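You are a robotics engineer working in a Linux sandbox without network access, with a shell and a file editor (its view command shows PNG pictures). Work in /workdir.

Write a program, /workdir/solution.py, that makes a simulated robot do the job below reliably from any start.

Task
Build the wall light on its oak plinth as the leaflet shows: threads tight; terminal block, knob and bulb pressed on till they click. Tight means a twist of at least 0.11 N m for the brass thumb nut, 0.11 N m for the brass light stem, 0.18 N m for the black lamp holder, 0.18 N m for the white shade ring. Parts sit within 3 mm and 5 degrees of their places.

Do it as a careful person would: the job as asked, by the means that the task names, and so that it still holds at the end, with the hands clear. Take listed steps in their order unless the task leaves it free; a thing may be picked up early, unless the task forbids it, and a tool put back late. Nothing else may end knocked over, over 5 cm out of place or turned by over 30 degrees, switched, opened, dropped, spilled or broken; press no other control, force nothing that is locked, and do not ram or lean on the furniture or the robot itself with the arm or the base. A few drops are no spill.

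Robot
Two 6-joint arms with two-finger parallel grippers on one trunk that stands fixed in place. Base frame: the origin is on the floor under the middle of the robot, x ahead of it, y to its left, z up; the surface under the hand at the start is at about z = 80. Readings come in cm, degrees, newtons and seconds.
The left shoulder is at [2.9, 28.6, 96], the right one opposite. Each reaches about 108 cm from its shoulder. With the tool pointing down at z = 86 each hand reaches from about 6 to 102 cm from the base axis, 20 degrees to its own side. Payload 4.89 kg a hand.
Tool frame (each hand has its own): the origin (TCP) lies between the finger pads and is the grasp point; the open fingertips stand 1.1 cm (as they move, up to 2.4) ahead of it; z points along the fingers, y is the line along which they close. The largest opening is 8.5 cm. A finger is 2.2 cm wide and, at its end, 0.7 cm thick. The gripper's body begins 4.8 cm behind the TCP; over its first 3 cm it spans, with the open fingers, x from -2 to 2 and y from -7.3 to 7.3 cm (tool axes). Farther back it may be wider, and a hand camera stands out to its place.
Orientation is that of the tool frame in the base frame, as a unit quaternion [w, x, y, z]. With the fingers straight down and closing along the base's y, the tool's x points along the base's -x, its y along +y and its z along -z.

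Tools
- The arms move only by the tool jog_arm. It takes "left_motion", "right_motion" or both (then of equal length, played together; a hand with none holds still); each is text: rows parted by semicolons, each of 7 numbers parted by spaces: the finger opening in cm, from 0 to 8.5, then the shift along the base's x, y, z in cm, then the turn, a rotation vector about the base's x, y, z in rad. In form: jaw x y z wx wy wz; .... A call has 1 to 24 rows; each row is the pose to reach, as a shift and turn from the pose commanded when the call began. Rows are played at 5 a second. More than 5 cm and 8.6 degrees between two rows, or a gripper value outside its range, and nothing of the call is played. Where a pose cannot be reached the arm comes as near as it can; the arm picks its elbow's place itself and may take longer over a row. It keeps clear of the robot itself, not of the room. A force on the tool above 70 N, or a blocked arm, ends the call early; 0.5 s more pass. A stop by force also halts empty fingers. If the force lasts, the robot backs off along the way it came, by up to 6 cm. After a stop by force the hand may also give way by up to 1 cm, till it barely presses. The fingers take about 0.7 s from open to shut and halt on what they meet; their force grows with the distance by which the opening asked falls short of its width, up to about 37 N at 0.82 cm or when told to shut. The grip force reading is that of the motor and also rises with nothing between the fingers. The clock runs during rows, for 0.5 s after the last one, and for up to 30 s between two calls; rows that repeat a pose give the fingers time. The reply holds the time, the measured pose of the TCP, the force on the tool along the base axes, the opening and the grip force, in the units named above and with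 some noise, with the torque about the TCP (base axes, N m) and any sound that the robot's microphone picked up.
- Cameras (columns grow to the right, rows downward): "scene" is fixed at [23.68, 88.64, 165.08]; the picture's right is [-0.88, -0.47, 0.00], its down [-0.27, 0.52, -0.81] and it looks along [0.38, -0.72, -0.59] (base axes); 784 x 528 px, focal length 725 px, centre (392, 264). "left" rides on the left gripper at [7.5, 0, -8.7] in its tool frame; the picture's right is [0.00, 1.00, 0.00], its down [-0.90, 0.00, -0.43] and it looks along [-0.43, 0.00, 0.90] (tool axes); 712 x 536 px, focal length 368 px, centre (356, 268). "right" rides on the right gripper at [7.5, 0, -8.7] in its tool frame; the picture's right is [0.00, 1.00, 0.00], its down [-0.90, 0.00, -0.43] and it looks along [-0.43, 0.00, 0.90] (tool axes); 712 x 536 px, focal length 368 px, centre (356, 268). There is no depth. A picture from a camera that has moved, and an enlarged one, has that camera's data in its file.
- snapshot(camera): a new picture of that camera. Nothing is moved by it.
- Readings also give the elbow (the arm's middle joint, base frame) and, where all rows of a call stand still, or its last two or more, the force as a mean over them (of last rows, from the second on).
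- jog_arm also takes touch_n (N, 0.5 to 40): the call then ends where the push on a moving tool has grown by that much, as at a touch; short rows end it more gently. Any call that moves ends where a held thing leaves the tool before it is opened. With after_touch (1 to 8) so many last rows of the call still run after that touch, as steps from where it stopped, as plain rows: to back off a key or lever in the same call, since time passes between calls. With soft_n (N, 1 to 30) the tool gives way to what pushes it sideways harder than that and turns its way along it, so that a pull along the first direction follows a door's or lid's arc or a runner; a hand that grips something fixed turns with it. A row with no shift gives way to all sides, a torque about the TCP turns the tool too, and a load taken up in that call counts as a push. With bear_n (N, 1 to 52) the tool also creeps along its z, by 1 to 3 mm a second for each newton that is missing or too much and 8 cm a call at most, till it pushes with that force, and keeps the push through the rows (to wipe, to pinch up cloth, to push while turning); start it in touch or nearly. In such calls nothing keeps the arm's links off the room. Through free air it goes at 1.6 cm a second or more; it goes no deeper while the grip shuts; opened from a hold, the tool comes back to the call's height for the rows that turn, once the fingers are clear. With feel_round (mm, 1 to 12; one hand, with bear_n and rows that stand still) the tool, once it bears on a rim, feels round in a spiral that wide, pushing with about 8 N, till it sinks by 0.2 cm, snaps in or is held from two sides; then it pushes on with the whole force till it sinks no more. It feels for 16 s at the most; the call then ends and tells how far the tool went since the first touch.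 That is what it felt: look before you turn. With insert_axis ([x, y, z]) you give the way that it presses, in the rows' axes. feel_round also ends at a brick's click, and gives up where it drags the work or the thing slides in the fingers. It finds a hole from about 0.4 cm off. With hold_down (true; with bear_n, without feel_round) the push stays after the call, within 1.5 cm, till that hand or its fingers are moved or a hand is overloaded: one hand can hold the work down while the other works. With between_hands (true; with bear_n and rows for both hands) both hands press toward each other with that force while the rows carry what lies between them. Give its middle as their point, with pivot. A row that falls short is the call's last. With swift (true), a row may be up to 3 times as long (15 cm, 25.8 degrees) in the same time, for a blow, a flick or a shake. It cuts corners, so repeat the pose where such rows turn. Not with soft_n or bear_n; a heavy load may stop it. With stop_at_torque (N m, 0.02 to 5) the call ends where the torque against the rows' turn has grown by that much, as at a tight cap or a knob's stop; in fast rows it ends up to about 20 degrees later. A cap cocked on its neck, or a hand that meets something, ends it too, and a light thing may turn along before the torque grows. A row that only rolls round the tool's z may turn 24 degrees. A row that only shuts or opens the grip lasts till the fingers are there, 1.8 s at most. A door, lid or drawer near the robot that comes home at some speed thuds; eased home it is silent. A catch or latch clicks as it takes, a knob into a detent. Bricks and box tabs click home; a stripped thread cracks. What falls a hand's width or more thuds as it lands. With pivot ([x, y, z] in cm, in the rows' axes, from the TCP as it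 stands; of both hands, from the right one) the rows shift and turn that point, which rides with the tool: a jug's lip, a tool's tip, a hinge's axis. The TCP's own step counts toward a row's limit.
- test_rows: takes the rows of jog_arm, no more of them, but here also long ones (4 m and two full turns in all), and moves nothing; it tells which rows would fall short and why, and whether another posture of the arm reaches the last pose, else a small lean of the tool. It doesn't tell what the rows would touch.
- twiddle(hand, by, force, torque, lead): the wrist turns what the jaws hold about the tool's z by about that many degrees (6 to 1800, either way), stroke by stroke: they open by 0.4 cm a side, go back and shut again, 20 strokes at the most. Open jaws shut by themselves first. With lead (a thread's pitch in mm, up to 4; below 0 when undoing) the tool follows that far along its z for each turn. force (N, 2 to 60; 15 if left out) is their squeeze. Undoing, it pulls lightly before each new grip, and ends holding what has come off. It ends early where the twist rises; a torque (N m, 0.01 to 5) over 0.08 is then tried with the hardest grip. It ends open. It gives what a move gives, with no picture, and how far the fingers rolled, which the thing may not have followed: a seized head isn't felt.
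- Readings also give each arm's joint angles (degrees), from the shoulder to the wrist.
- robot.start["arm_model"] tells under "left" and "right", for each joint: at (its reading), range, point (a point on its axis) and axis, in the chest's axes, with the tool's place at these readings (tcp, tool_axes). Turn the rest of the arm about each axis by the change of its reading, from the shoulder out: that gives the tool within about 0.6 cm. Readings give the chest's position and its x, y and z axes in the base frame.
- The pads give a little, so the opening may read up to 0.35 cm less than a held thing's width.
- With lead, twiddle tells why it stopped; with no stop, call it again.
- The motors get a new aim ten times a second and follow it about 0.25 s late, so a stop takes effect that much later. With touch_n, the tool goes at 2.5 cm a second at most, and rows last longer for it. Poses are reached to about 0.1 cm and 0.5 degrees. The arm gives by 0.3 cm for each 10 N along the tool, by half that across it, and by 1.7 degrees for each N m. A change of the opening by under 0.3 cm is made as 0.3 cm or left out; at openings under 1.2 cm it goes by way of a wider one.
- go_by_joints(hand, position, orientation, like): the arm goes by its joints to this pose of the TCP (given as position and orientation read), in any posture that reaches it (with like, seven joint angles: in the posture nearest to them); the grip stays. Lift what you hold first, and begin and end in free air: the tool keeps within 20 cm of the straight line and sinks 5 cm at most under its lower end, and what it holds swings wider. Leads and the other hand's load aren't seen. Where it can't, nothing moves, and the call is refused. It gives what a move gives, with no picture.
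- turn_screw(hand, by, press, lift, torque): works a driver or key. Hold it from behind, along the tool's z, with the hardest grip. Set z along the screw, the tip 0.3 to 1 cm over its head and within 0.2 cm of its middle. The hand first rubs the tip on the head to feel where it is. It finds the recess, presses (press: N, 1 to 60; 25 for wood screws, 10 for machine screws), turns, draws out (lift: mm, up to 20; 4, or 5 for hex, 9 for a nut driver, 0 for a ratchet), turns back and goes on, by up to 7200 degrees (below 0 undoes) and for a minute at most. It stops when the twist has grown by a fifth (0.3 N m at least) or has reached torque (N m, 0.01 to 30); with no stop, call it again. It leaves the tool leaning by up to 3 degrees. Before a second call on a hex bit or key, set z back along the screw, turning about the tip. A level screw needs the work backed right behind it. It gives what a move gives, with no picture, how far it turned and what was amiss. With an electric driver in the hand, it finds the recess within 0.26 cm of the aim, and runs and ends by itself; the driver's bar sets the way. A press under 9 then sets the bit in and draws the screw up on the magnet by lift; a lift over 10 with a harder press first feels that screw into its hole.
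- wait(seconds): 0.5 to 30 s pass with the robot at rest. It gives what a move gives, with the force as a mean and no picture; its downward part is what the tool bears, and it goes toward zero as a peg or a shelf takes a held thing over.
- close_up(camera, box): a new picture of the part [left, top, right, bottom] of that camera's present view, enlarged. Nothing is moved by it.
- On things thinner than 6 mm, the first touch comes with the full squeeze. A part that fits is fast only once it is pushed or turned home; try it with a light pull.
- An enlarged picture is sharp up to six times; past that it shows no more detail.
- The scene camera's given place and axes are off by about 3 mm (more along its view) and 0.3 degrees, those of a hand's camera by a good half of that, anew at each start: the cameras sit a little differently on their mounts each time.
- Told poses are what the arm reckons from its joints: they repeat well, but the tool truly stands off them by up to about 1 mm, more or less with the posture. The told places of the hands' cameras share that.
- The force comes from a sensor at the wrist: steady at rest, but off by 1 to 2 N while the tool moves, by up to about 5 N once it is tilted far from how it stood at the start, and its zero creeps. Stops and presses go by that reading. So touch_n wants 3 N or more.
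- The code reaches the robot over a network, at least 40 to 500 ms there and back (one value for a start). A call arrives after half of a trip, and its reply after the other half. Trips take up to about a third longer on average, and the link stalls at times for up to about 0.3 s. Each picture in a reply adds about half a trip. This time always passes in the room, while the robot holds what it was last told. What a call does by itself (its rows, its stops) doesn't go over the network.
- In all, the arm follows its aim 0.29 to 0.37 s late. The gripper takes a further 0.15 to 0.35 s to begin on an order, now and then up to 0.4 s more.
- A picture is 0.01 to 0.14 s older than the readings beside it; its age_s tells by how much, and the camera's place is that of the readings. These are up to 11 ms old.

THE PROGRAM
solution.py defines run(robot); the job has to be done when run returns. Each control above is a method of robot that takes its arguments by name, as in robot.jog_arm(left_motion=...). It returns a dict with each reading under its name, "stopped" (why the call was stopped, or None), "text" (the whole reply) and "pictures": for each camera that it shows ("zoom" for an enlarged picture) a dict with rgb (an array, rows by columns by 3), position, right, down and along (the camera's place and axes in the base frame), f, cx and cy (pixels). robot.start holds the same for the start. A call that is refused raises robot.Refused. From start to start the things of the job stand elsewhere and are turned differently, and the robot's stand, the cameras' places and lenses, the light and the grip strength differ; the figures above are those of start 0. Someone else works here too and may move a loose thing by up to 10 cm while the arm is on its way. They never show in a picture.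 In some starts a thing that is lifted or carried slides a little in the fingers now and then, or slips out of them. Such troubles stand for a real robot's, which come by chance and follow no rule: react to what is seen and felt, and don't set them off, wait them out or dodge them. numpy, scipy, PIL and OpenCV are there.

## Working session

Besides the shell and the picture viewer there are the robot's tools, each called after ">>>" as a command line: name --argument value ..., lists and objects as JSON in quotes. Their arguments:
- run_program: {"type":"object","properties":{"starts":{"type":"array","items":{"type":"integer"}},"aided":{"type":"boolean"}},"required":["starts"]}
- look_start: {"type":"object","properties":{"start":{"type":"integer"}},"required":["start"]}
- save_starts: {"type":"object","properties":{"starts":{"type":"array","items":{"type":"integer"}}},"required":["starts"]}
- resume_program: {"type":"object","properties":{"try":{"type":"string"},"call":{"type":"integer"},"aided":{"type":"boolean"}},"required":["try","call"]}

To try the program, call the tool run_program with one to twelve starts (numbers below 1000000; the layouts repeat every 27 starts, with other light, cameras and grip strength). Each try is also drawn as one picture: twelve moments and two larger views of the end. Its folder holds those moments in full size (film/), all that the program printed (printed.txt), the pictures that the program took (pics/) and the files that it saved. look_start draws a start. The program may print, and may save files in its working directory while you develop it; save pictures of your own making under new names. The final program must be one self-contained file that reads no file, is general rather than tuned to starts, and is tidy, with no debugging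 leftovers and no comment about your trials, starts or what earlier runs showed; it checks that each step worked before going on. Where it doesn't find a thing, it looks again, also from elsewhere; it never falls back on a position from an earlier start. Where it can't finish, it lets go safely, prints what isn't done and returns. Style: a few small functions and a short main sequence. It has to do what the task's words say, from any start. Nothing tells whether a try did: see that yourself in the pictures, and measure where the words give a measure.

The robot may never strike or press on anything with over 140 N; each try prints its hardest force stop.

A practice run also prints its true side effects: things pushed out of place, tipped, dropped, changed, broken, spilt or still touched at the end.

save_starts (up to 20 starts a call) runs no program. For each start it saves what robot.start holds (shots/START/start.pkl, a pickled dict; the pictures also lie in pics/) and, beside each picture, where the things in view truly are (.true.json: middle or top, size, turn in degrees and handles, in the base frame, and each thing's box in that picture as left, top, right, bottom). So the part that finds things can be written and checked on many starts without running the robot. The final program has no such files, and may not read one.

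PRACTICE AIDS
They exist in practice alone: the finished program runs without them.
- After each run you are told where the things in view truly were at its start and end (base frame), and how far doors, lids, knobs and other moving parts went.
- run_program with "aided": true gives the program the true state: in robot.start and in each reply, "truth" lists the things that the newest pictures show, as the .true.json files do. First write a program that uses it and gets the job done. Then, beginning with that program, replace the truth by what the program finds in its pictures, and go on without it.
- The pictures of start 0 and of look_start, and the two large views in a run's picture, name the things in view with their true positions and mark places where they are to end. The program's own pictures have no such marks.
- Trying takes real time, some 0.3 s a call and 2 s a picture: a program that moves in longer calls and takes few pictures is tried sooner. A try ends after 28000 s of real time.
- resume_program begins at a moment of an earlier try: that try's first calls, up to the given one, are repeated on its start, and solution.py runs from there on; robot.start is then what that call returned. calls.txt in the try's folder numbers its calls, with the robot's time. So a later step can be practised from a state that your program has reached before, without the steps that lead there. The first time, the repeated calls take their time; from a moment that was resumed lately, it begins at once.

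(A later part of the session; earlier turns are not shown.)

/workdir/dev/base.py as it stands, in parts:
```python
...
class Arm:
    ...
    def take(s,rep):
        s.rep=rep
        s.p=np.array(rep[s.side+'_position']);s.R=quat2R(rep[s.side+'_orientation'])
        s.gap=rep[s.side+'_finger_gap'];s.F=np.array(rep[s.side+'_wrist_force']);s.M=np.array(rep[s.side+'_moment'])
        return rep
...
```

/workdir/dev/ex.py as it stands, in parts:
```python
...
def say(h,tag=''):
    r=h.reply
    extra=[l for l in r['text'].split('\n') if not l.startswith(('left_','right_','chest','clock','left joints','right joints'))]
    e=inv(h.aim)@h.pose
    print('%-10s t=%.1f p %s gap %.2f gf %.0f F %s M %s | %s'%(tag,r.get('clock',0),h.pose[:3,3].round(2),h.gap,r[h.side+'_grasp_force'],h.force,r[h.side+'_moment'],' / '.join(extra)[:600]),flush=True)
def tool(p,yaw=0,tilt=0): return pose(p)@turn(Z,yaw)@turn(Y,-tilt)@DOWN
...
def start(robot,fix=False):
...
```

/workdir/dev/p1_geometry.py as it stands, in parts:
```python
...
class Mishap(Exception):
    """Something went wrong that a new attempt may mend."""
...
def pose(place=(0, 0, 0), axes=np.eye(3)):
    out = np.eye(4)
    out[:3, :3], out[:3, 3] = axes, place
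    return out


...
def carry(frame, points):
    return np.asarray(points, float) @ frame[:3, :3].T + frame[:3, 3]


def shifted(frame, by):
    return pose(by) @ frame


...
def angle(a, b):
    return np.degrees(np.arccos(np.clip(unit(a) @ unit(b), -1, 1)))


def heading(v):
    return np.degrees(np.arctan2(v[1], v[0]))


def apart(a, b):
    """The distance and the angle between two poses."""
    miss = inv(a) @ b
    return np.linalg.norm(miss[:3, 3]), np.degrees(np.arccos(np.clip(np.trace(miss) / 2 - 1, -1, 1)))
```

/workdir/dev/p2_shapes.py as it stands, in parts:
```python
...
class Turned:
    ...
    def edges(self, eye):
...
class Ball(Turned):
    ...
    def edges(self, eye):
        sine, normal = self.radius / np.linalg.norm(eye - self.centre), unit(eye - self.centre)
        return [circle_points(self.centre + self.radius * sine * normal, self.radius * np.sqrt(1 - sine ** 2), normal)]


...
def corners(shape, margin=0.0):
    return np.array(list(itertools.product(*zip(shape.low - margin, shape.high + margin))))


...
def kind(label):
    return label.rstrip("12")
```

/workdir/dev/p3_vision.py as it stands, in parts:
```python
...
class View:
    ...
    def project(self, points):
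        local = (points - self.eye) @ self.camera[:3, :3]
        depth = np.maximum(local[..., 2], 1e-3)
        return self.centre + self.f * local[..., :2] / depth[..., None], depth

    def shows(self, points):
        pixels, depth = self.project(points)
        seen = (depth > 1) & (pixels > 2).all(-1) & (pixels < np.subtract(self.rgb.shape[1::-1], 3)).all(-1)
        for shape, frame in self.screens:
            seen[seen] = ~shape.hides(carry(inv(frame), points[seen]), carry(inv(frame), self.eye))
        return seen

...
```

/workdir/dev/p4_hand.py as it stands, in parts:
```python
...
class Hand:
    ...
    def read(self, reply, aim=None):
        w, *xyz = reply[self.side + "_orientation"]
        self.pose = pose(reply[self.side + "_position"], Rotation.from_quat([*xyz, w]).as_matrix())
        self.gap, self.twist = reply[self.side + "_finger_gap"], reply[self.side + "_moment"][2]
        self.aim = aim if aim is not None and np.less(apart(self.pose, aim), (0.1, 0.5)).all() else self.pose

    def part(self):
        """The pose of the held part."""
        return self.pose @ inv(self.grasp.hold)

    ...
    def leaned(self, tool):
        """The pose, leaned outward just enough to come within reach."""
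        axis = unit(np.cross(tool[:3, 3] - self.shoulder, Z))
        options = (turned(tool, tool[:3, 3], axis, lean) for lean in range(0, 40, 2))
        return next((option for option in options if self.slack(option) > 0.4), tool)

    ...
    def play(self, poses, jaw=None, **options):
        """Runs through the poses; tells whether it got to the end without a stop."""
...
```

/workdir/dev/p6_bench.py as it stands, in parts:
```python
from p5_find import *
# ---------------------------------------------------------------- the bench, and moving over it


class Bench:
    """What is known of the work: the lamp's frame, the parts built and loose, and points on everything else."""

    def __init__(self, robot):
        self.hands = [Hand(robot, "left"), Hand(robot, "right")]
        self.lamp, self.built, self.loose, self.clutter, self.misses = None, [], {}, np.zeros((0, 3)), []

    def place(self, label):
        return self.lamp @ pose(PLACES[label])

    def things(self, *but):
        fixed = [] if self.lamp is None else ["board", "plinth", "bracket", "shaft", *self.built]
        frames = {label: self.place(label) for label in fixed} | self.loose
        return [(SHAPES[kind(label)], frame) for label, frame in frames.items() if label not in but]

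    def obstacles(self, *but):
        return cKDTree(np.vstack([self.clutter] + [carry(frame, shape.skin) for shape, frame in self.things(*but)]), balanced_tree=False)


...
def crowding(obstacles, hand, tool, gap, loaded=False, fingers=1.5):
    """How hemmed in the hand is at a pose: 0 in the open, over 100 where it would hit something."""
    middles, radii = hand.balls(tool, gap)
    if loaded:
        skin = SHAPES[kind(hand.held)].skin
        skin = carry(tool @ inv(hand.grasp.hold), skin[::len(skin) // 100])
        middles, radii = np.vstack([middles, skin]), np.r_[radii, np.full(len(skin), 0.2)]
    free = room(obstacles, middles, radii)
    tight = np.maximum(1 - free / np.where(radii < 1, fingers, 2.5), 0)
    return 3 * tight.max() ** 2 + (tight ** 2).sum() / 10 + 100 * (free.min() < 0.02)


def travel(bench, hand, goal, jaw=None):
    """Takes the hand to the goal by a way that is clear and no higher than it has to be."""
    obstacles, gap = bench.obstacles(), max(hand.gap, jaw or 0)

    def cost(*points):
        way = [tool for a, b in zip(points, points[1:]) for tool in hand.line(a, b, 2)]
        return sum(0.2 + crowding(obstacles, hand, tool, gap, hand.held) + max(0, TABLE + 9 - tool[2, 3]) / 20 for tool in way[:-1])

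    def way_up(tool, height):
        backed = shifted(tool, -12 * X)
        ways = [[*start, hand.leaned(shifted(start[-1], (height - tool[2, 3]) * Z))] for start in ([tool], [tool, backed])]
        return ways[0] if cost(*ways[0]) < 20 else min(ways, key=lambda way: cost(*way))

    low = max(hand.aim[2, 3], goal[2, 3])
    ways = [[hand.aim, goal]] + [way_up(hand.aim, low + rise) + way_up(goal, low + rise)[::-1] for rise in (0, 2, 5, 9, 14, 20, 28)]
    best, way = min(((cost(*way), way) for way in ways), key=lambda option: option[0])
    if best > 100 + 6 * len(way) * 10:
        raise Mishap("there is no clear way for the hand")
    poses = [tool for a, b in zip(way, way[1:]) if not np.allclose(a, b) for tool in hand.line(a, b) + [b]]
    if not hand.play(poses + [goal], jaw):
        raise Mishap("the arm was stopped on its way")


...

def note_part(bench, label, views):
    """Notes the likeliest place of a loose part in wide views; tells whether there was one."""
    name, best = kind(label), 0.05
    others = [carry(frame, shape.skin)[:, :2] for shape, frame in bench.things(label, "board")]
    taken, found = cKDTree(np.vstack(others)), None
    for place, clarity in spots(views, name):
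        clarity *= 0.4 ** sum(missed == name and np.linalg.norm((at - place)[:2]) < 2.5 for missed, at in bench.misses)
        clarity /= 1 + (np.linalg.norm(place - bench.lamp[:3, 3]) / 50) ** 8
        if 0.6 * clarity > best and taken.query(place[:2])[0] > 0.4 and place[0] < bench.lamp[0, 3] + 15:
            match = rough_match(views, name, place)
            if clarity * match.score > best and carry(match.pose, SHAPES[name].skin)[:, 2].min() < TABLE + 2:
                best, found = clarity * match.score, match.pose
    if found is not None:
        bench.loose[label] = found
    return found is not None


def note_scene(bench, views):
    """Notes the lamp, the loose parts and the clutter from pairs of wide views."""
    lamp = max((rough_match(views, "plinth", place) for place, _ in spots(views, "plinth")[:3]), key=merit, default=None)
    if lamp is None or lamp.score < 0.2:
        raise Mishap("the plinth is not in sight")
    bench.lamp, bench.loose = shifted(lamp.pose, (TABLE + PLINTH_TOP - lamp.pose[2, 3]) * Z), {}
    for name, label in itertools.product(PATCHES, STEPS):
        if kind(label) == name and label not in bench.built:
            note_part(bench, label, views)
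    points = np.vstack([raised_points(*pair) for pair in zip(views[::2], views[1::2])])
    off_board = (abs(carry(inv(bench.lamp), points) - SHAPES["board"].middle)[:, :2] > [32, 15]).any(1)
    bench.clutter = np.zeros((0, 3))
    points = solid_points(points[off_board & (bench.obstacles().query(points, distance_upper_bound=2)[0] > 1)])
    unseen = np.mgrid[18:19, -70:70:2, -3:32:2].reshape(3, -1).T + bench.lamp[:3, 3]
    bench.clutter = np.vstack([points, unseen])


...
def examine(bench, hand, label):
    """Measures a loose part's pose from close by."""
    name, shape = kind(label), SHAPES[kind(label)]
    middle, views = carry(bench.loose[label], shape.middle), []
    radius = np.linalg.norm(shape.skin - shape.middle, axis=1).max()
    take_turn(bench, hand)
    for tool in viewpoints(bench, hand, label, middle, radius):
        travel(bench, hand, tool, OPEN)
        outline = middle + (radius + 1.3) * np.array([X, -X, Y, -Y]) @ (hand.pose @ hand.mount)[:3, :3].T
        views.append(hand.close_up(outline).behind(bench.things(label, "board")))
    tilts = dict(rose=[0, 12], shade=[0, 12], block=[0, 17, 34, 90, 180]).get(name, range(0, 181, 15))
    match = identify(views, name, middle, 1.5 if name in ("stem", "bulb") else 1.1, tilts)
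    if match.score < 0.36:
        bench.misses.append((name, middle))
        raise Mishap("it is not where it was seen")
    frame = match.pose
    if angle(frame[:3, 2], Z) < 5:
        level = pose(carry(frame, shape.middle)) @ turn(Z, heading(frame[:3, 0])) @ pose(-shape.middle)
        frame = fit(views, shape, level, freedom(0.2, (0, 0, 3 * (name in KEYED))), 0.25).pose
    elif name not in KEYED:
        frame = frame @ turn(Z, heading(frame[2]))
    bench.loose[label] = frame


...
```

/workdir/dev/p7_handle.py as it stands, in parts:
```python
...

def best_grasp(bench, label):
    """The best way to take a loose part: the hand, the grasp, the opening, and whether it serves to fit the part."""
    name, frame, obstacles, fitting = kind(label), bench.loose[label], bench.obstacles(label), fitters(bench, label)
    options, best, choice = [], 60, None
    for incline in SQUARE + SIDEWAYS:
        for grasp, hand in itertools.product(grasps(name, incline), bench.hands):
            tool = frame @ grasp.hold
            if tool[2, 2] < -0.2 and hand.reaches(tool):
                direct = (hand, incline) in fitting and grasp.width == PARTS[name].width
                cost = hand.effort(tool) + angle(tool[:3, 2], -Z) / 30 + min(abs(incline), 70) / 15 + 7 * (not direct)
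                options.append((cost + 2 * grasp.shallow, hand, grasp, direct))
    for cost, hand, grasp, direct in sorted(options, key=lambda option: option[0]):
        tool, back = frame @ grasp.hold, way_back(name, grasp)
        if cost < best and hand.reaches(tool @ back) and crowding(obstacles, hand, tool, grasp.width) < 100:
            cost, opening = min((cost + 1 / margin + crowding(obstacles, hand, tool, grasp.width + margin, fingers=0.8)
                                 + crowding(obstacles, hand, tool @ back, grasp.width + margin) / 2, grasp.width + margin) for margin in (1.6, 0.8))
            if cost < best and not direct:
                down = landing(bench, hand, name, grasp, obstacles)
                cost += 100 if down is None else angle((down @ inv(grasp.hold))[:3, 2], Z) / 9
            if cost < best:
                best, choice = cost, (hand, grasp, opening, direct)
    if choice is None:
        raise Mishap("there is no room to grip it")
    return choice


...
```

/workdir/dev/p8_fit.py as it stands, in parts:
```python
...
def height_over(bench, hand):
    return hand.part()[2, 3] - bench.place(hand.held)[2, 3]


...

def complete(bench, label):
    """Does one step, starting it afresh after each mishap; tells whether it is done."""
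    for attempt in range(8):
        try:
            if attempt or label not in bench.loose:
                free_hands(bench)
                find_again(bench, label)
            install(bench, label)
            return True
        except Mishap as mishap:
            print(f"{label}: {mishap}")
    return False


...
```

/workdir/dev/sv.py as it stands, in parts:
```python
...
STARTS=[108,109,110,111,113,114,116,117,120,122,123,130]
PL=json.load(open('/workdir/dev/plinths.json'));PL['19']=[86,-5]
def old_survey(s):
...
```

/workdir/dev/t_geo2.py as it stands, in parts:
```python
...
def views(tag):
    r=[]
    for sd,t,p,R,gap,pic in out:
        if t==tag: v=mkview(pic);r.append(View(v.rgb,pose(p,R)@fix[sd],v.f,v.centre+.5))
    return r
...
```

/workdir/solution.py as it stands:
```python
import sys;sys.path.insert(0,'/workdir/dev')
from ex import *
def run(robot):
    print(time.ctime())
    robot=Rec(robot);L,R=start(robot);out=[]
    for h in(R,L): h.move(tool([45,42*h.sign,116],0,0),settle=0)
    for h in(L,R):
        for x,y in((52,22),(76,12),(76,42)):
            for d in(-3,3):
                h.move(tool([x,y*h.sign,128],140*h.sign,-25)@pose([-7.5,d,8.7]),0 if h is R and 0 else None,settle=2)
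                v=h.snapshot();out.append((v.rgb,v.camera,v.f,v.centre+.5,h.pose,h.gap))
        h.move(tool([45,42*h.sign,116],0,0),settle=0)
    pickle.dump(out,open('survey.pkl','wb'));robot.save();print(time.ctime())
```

```bash
cd /workdir/dev; python3 - <<'E'
s=open('p6_bench.py').read()
s=s.replace('''class Bench:''','''HIT = 1000


class Bench:''').replace("moving over it\n\n\nHIT","moving over it\n\nHIT")
s=s.replace("0 in the open, over 100 where","0 in the open, over HIT where").replace("+ 100 * (free.min() < 0.02)","+ HIT * (free.min() < 0.02)")
s=s.replace('''        backed = shifted(tool, -12 * X)
        ways = [[*start, hand.leaned(shifted(start[-1], (height - tool[2, 3]) * Z))] for start in ([tool], [tool, backed])]
''','''        starts = [tool], [tool, shifted(tool, -12 * X)], [tool, hand.leaned(tool @ pose(-12 * Z))]
        ways = [[*start, hand.leaned(shifted(start[-1], max(height - start[-1][2, 3], 0) * Z))] for start in starts]
''')
s=s.replace('''    if best > 100 + 6 * len(way) * 10:
        raise Mishap("there is no clear way for the hand")
''','')
s=s.replace('''    if not hand.play(poses + [goal], jaw):''','''    if not hand.play(poses + [goal], jaw, **(dict(touch_n=5) if best > HIT else {})):''')
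open('p6_bench.py','w').write(s)
s=open('p7_handle.py').read()
s=s.replace("grasp.width) < 100:","grasp.width) < HIT:")
open('p7_handle.py','w').write(s)
E
cat > build.py <<'E'
import sys,re,glob
src=''
for f in sorted(glob.glob('/workdir/dev/p[0-9]_*.py')):
    t=re.sub(r'^from p\d_\w+ import \*\n','',open(f).read(),flags=re.M)
    src+=('\n\n' if src else '')+t
if len(sys.argv)>1:
    src+='\n\n'+open('/workdir/dev/tail.py').read()
    for extra in sys.argv[2:]: src+='\n\n'+open('/workdir/dev/'+extra).read()
open('/workdir/solution.py','w').write(src);compile(src,'solution.py','exec');print(src.count('\n'),'lines')
E
cat > tail.py <<'E'
# ================================================================ development logging
import pickle, time, traceback, os


class Rec:
    def __init__(s, robot):
        s._r, s.start, s.Refused, s.n, s.clock, s.t0 = robot, robot.start, robot.Refused, 0, 0, time.time()
        s.f = open('log.txt', 'w')

    def __getattr__(s, name):
        f = getattr(s._r, name)

        def call(**k):
            t = time.time(); rep = f(**k); s.n += 1; s.clock = rep.get('clock', s.clock)
            for side in ('left', 'right'):
                if side + '_motion' in k:
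                    rows = k[side + '_motion'].split(';'); o = {a: b for a, b in k.items() if 'motion' not in a}
                    w, *q = rep[side + '_orientation']; R = Rotation.from_quat([*q, w]).as_matrix()
                    extra = ' '.join(l for l in rep['text'].split('\n') if not any(l.startswith(p) for p in ('clock', 'left_', 'right_', 'chest')))
                    s.f.write('  #%d t%.0f (%.0fs) %s n%d [%s] %s -> p%s tilt%.1f j6 %.0f gap%.2f g%.0f F%s M%s %s %s\n' % (
                        s.n, s.clock, time.time() - t, side[0], len(rows), ' '.join('%.2f' % float(v) for v in rows[-1].split()), o or '', rep[side + '_position'], angle(R[:, 2], -Z),
                        rep[side + '_joint angles'][-1], rep[side + '_finger_gap'], rep[side + '_grasp_force'], rep[side + '_wrist_force'], rep[side + '_moment'], rep['stopped'] or '', extra[:300]))
            s.f.flush()
            return rep
        return call


G = dict(rec=None, depth=0, k=0, bench=None)


def say(*a):
    r = G['rec']; line = '#%d t%.0f r%.0f ' % (r.n, r.clock, time.time() - r.t0) + ' '.join(str(x) for x in a)
    r.f.write(line + '\n'); r.f.flush()


def fmt(T):
    return 'p%s tilt %.1f dir %.0f yaw %.1f' % (T[:3, 3].round(2), angle(T[:3, 2], Z), heading(T[:3, 2]), heading(T[:3, 0]))


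def shape_name(shape):
    return next((n for n, s in SHAPES.items() if s is shape), None)


def overlay(v, shape, frames, text, size=420):
    im = (255 * (v.rgb[:, :, ::-1] / 255.) ** .75).astype(np.uint8).copy(); px = []
    for T in frames:
        p = v.edges(shape, T)[0]; px.append(v.project(p[v.shows(p)])[0])
    a = v.project(carry(frames[-1], corners(shape)))[0]
    a = np.clip(a, -100, 800); c = (a.min(0) + a.max(0)) / 2; h = np.ptp(a, axis=0).max() * .6 + 4; s = size / (2 * h); o = c - h
    im = cv2.warpAffine(im, np.array([[s, 0, -o[0] * s], [0, s, -o[1] * s]]), (size, size), flags=cv2.INTER_CUBIC)
    for k, q in enumerate(px):
        for x, y in (q - o) * s:
            cv2.circle(im, (int(round(x * 16)), int(round(y * 16))), 16, (255, 0, 255) if k == len(px) - 1 else (255, 255, 0), -1, cv2.LINE_AA, 4)
    cv2.putText(im, text, (4, 18), 0, .55, (0, 0, 0), 3); cv2.putText(im, text, (4, 18), 0, .55, (0, 255, 255), 1)
    return im


def pack(v):
    return v.rgb, v.camera, v.f, v.centre, [(shape_name(s) or float(s.solids[1].high[1] * -2 + 0.1), T) for s, T in v.screens]


def dump(tag, views, shape, match, args):
    name = shape_name(shape) or 'pads'; G['k'] += 1; os.makedirs('ov', exist_ok=True)
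    stem = 'ov/%03d_%04d_%s_%s' % (G['k'], G['rec'].n, tag, name)
    cv2.imwrite(stem + '.jpg', np.hstack([overlay(v, shape, [match.pose], '%d %s %s %.2f' % (G['rec'].n, tag, name, match.score)) for v in views[:2]]))
    pickle.dump(([pack(v) for v in views], name, args, tuple(match)), open(stem + '.pkl', 'wb'))
    return stem


def wrap_fit(f):
    def g(views, shape, guess, *a, **k):
        m = f(views, shape, guess, *a, **k)
        if not G['depth']:
            import sys
            tag = sys._getframe(1).f_code.co_name
            tag = sys._getframe(2).f_code.co_name if tag.startswith('<') else tag
            dump(tag, views, shape, m, (guess, a, k))
            say('fit', G['k'], tag, shape_name(shape), 'score %.2f len %.1f' % m[1:], fmt(m.pose), 'moved', (m.pose[:3, 3] - guess[:3, 3]).round(2), '%.1f deg' % apart(guess, m.pose)[1])
        return m
    return g


def wrap_identify(f):
    def g(views, name, *a, **k):
        G['depth'] += 1
        try: m = f(views, name, *a, **k)
        finally: G['depth'] -= 1
        if views[0].f > 400 or not k:
            dump('identify', views, SHAPES[name], m, (a, k)); say('identify', G['k'], name, 'score %.2f len %.1f' % m[1:], fmt(m.pose), 'mid', carry(m.pose, SHAPES[name].middle).round(2))
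        return m
    return g


def wrap_log(f):
    def g(*a, **k):
        b = next((x for x in a if isinstance(x, Bench)), None)
        if b is not None: G['bench'] = b
        say('>', f.__name__, *[x.side if isinstance(x, Hand) else x for x in a if isinstance(x, (Hand, str))])
        if f.__name__ == 'complete': save_state(b)
        if f.__name__ == 'note_scene': pickle.dump([pack(v) for v in a[1]], open('survey%d.pkl' % G['rec'].n, 'wb'))
        if f.__name__ == 'note_part' and len(a[2]) == 2: pickle.dump([pack(v) for v in a[2]], open('again%d.pkl' % G['rec'].n, 'wb'))
        try: r = f(*a, **k)
        except Mishap as e:
            say('!', f.__name__, e); raise
        if f.__name__ == 'note_scene':
            say('lamp', fmt(b.lamp), 'clutter', len(b.clutter))
            for l, T in b.loose.items(): say('  ', l, fmt(T), 'mid', carry(T, SHAPES[kind(l)].middle).round(1))
        if f.__name__ == 'best_grasp': say('grasp', r[0].side, 'incline', r[1].incline, 'width', r[1].width, 'shallow', r[1].shallow, 'open', r[2], 'direct', r[3])
        if f.__name__ in ('lower', 'press', 'tighten'):
            h = next(x for x in a if isinstance(x, Hand)); say('<', f.__name__, r, 'height %.2f' % height_over(G['bench'], h), 'off', (inv(G['bench'].place(h.held)) @ h.part())[:2, 3].round(2))
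        return r
    return g


def save_state(b):
    pickle.dump((b.lamp, b.built, b.loose, b.clutter, b.misses, [h.mount for h in b.hands]), open('state%04d.pkl' % G['rec'].n, 'wb'))


fit, identify = wrap_fit(fit), wrap_identify(identify)
for _n in 'complete survey note_scene find_again examine best_grasp pick set_down aim_at_place lower press screw tighten let_go verify free_hands'.split():
    globals()[_n] = wrap_log(globals()[_n])
_run = run


def run(robot):
    G['rec'] = Rec(robot)
    try: _run(G['rec'])
    except Exception:
        say(traceback.format_exc()); print(traceback.format_exc()[-1500:])
    say('end')
E
python3 build.py dev
```

```text
1330 lines
```

>>> run_program --starts '[1,7,16,4]'

```text
start 1: the program ran to its end; ended at 1339 s after 787 calls; force stops 0; side effects: none; picture: runs/014_start1/film.png
truly, at the start (base frame, cm): brass cover rose middle [86.5, 13.5, 83.4], turned -90.0 degrees; brass gallery cup middle [76.3, 15.0, 81.5], turned 18.0 degrees; green enamel shade middle [84.8, -25.7, 82.4], turned 77.0 degrees; lever terminal block middle [69.9, 16.9, 81.6], turned 66.0 degrees; brass thumb nut middle [83.5, 24.3, 81.7], turned 66.0 degrees; brass thumb nut middle [62.8, 27.0, 80.8], turned 47.0 degrees; black dimmer knob middle [64.8, -4.4, 80.8], turned 84.0 degrees; brass light stem middle [62.1, -0.1, 80.9], turned 14.0 degrees; black lamp holder middle [59.9, -11.2, 82.2], turned -144.0 degrees; white shade ring middle [68.2, -38.6, 80.6], turned -19.0 degrees; opal globe bulb middle [71.5, -25.2, 84.1], turned -90.0 degrees; drill driver chuck middle [88.7, 36.0, 100.7], turned to -0.0 degrees (shut 0.0, open 360.0)
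truly, at the end (base frame, cm): brass cover rose middle [81.3, -2.6, 85.6], turned -90.0 degrees; brass gallery cup middle [81.3, -2.6, 93.3], turned 3.0 degrees; green enamel shade middle [81.3, -2.6, 96.8], turned 91.0 degrees; brass thumb nut middle [81.2, 1.1, 86.5], turned -22.0 degrees; brass thumb nut middle [81.2, -6.1, 86.5], turned -38.0 degrees; black dimmer knob middle [81.2, -11.2, 84.3], turned 39.0 degrees; brass light stem middle [81.3, -2.6, 90.5], turned 33.0 degrees; black lamp holder middle [81.3, -2.6, 95.0], turned -169.0 degrees; white shade ring middle [81.3, -2.6, 96.1], turned -4.0 degrees; opal globe bulb middle [80.7, -3.2, 99.0], turned -48.0 degrees; oak moulding middle [72.0, -49.0, 84.0], turned -90.0 degrees
truly, parts that move: drill driver chuck turns from 0 (shut) to 360 (open) degrees: -0 at the start, -0 to -0 on the way, -0 at the end; drill driver trigger slides from 0 (shut) to 8 (open) mm: -0 at the start, -0 to -0 on the way, -0 at the end; drill driver direction switch slides from 0 (shut) to 8 (open) mm: 0 at the start, 0 to 0 on the way, 0 at the end; arbor press lever turns from 0 (shut) to 100 (open) degrees: -0 at the start, -0 to -0 on the way, -0 at the end; arbor press ram slides from 0 (shut) to 40 (open) mm: -0 at the start, -0 to -0 on the way, -0 at the end; smoke detector test button slides from 0 (shut) to 4 (open) mm: -0 at the start, -0 to -0 on the way, -0 at the end; glue gun switch turns from -8 (shut) to 8 (open) degrees: -8 at the start, -8 to -8 on the way, -8 at the end; drill driver battery release button slides from 0 (shut) to 4 (open) mm: -0 at the start, -0 to -0 on the way, -0 at the end
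shade: it slipped out of the fingers
shade: it slipped out of the fingers
shade: it slipped out of the fingers
shade: it slipped out of the fingers
bulb: it does not go on its place
bulb: the plinth is not in sight
bulb: the plinth is not in sight
bulb: the plinth is not in sight
bulb: the plinth is not in sight
bulb: the plinth is not in sight
bulb: the plinth is not in sight
bulb: the plinth is not in sight
Not done: bulb

start 7: the program ran to its end; ended at 1434 s after 670 calls; force stops 0; side effects: none; picture: runs/014_start7/film.png
truly, at the start (base frame, cm): brass cover rose middle [83.0, 6.9, 83.4], turned -100.0 degrees; brass gallery cup middle [71.5, 5.0, 81.5], turned -90.0 degrees; green enamel shade middle [80.5, -31.5, 82.4], turned -90.0 degrees; lever terminal block middle [65.1, -0.9, 81.6], turned 138.0 degrees; brass thumb nut middle [60.7, 13.1, 80.8], turned -112.0 degrees; brass thumb nut middle [65.3, 15.1, 81.7], turned -37.0 degrees; black dimmer knob middle [57.3, -16.2, 80.8], turned 117.0 degrees; brass light stem middle [68.0, 9.9, 81.8], turned 136.0 degrees; black lamp holder middle [63.3, -7.8, 83.1], turned 141.0 degrees; white shade ring middle [58.2, -35.5, 80.6], turned 149.0 degrees; opal globe bulb middle [66.5, -30.2, 84.1], turned -90.0 degrees; oak moulding middle [67.0, -54.0, 84.0], turned -90.0 degrees; green block battery middle [74.0, -48.0, 80.8], turned -90.0 degrees; smoke detector test button middle [79.8, -53.0, 83.4], slid to -0.0 (shut 0.0, open 0.4); glue gun switch middle [75.0, -72.0, 94.9], turned to -8.0 degrees (shut -8.0, open 8.0); drill driver chuck middle [83.7, 31.0, 100.7], turned to -0.0 degrees (shut 0.0, open 360.0)
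truly, at the end (base frame, cm): brass cover rose middle [76.3, -7.5, 85.6], turned -90.0 degrees; brass gallery cup middle [76.3, -7.5, 93.3], turned -87.0 degrees; green enamel shade middle [80.7, -31.5, 82.4], turned -90.0 degrees; lever terminal block middle [76.2, -7.4, 84.0], turned 90.0 degrees; brass thumb nut middle [76.2, -11.0, 86.5], turned 162.0 degrees; brass thumb nut middle [76.2, -3.8, 86.5], turned 154.0 degrees; black dimmer knob middle [76.2, -16.1, 84.3], turned 56.0 degrees; brass light stem middle [76.3, -7.5, 90.5], turned -135.0 degrees; black lamp holder middle [53.4, -3.8, 82.2], turned -88.0 degrees; white shade ring middle [58.2, -35.5, 80.6], turned 149.0 degrees; opal globe bulb middle [66.7, -30.2, 84.1], turned -90.0 degrees; oak moulding middle [67.0, -54.0, 84.0], turned -90.0 degrees; drill driver chuck middle [83.7, 31.0, 100.7], turned to -0.0 degrees (shut 0.0, open 360.0)
truly, parts that move: smoke detector test button slides from 0 (shut) to 4 (open) mm: -0 at the start, -0 to -0 on the way, -0 at the end; glue gun switch turns from -8 (shut) to 8 (open) degrees: -8 at the start, -8 to -8 on the way, -8 at the end; drill driver chuck turns from 0 (shut) to 360 (open) degrees: -0 at the start, -0 to -0 on the way, -0 at the end; drill driver trigger slides from 0 (shut) to 8 (open) mm: -0 at the start, -0 to -0 on the way, -0 at the end; drill driver direction switch slides from 0 (shut) to 8 (open) mm: 0 at the start, 0 to 0 on the way, 0 at the end; drill driver battery release button slides from 0 (shut) to 4 (open) mm: -0 at the start, -0 to -0 on the way, -0 at the end; arbor press lever turns from 0 (shut) to 100 (open) degrees: -0 at the start, -0 to -0 on the way, -0 at the end; arbor press ram slides from 0 (shut) to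 40 (open) mm: -0 at the start, -0 to -0 on the way, -0 at the end
holder: it does not go on its place
holder: it does not go on its place
holder: it does not go on its place
holder: it does not go on its place
holder: it does not go on its place
holder: it does not go on its place
holder: it does not go on its place
holder: it does not go on its place
Not done: holder, shade, ring, bulb

start 16: the program ran to its end; ended at 1332 s after 726 calls; force stops 0; side effects: none; picture: runs/014_start16/film.png
truly, at the start (base frame, cm): brass cover rose middle [81.5, 18.5, 83.4], turned -90.0 degrees; brass gallery cup middle [62.6, 17.6, 81.5], turned -150.0 degrees; green enamel shade middle [80.5, -21.5, 82.4], turned -90.0 degrees; lever terminal block middle [78.2, 33.4, 80.7], turned 35.0 degrees; brass thumb nut middle [66.2, 9.8, 81.7], turned 97.0 degrees; brass thumb nut middle [63.9, 34.2, 80.8], turned 157.0 degrees; black dimmer knob middle [63.0, -5.5, 81.7], turned 8.0 degrees; brass light stem middle [67.8, 28.2, 81.8], turned 138.0 degrees; black lamp holder middle [54.1, -11.3, 82.2], turned -133.0 degrees; white shade ring middle [64.3, -34.1, 80.6], turned 103.0 degrees; opal globe bulb middle [66.5, -20.2, 84.1], turned -90.0 degrees; oak moulding middle [67.0, -44.0, 84.0], turned -90.0 degrees; green block battery middle [74.0, -38.0, 80.8], turned -90.0 degrees; drill driver chuck middle [83.7, 41.0, 100.7], turned to -0.0 degrees (shut 0.0, open 360.0); oak light plinth middle [76.0, 0.0, 83.9], turned -90.0 degrees; smoke detector test button middle [79.8, -43.0, 83.4], slid to -0.0 (shut 0.0, open 0.4)
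truly, at the end (base frame, cm): brass cover rose middle [76.2, 2.5, 85.6], turned -90.0 degrees; brass gallery cup middle [76.2, 2.5, 93.3], turned -165.0 degrees; green enamel shade middle [76.2, 2.6, 96.8], turned -71.0 degrees; brass thumb nut middle [76.1, 6.2, 86.5], turned 10.0 degrees; brass thumb nut middle [76.1, -1.0, 86.5], turned 71.0 degrees; black dimmer knob middle [76.1, -6.1, 84.3], turned 38.0 degrees; brass light stem middle [76.2, 2.5, 90.5], turned -136.0 degrees; black lamp holder middle [76.2, 2.5, 95.0], turned -162.0 degrees; white shade ring middle [76.2, 2.5, 96.1], turned 109.0 degrees; opal globe bulb middle [75.4, 2.6, 98.9], turned -89.0 degrees; oak moulding middle [67.0, -44.0, 84.0], turned -90.0 degrees; drill driver chuck middle [83.7, 41.0, 100.7], turned to -0.0 degrees (shut 0.0, open 360.0); glue gun switch middle [75.0, -62.0, 94.9], turned to -8.0 degrees (shut -8.0, open 8.0); glue gun trigger middle [74.1, -60.4, 88.5], slid to -0.0 (shut 0.0, open 1.2)
truly, parts that move: drill driver chuck turns from 0 (shut) to 360 (open) degrees: -0 at the start, -0 to -0 on the way, -0 at the end; smoke detector test button slides from 0 (shut) to 4 (open) mm: -0 at the start, -0 to -0 on the way, -0 at the end; glue gun switch turns from -8 (shut) to 8 (open) degrees: -8 at the start, -8 to -8 on the way, -8 at the end; drill driver trigger slides from 0 (shut) to 8 (open) mm: -0 at the start, -0 to -0 on the way, -0 at the end; drill driver direction switch slides from 0 (shut) to 8 (open) mm: 0 at the start, 0 to 0 on the way, 0 at the end; glue gun trigger slides from 0 (shut) to 12 (open) mm: -0 at the start, -0 to -0 on the way, -0 at the end; arbor press lever turns from 0 (shut) to 100 (open) degrees: -0 at the start, -0 to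 -0 on the way, -0 at the end; arbor press ram slides from 0 (shut) to 40 (open) mm: -0 at the start, -0 to -0 on the way, -0 at the end
bulb: it does not go on its place
bulb: the plinth is not in sight
bulb: the plinth is not in sight
bulb: the plinth is not in sight
bulb: the plinth is not in sight
bulb: the plinth is not in sight
bulb: the plinth is not in sight
bulb: the plinth is not in sight
Not done: bulb

start 4: the program ran to its end; ended at 1651 s after 887 calls; force stops 0; side effects: none; picture: runs/014_start4/film.png
truly, at the start (base frame, cm): brass cover rose middle [86.5, 8.5, 83.4], turned -90.0 degrees; brass gallery cup middle [72.6, 3.1, 81.5], turned 156.0 degrees; green enamel shade middle [87.4, -32.3, 82.4], turned -81.0 degrees; lever terminal block middle [91.2, 17.0, 81.6], turned 107.0 degrees; brass thumb nut middle [75.2, 9.7, 81.7], turned -169.0 degrees; brass thumb nut middle [68.3, 20.7, 81.7], turned -60.0 degrees; black dimmer knob middle [67.2, -17.8, 81.7], turned 92.0 degrees; brass light stem middle [69.2, 11.0, 81.8], turned 23.0 degrees; black lamp holder middle [59.8, -24.5, 82.2], turned 149.0 degrees; white shade ring middle [65.9, -39.3, 81.2], turned -64.0 degrees; opal globe bulb middle [71.5, -30.2, 84.1], turned -90.0 degrees; oak moulding middle [72.0, -54.0, 84.0], turned -90.0 degrees; green block battery middle [79.0, -48.0, 80.8], turned -90.0 degrees; oak light plinth middle [81.0, -10.0, 83.9], turned -90.0 degrees; wall light kit board middle [81.0, -10.0, 81.0], turned -90.0 degrees; smoke detector middle [87.0, -53.0, 81.5], turned -90.0 degrees
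truly, at the end (base frame, cm): brass cover rose middle [81.3, -7.5, 85.6], turned -90.0 degrees; green enamel shade middle [81.2, -7.5, 96.8], turned -65.0 degrees; brass thumb nut middle [81.2, -3.8, 86.5], turned 138.0 degrees; black lamp holder middle [81.3, -7.5, 95.0], turned 141.0 degrees; white shade ring middle [81.3, -7.5, 96.1], turned -51.0 degrees; opal globe bulb middle [80.4, -7.2, 99.1], turned -105.0 degrees; oak moulding middle [72.0, -54.0, 84.0], turned -90.0 degrees
truly, parts that move: drill driver chuck turns from 0 (shut) to 360 (open) degrees: -0 at the start, -0 to -0 on the way, -0 at the end; drill driver trigger slides from 0 (shut) to 8 (open) mm: -0 at the start, -0 to -0 on the way, -0 at the end; drill driver direction switch slides from 0 (shut) to 8 (open) mm: 0 at the start, 0 to 0 on the way, 0 at the end; drill driver battery release button slides from 0 (shut) to 4 (open) mm: -0 at the start, -0 to -0 on the way, -0 at the end; arbor press lever turns from 0 (shut) to 100 (open) degrees: -0 at the start, -0 to -0 on the way, -0 at the end; arbor press ram slides from 0 (shut) to 40 (open) mm: -0 at the start, -0 to -0 on the way, -0 at the end; smoke detector test button slides from 0 (shut) to 4 (open) mm: -0 at the start, -0 to -0 on the way, -0 at the end; laser level switch turns from -8 (shut) to 8 (open) degrees: -8 at the start, -8 to -8 on the way, -8 at the end
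shade: it slipped out of the fingers
shade: it slipped out of the fingers
shade: it slipped out of the fingers
shade: it slipped out of the fingers
shade: it slipped out of the fingers
shade: it slipped out of the fingers
bulb: it does not go on its place
bulb: the plinth is not in sight
bulb: the plinth is not in sight
bulb: the plinth is not in sight
bulb: the plinth is not in sight
bulb: the plinth is not in sight
bulb: the plinth is not in sight
bulb: the plinth is not in sight
Not done: bulb
```

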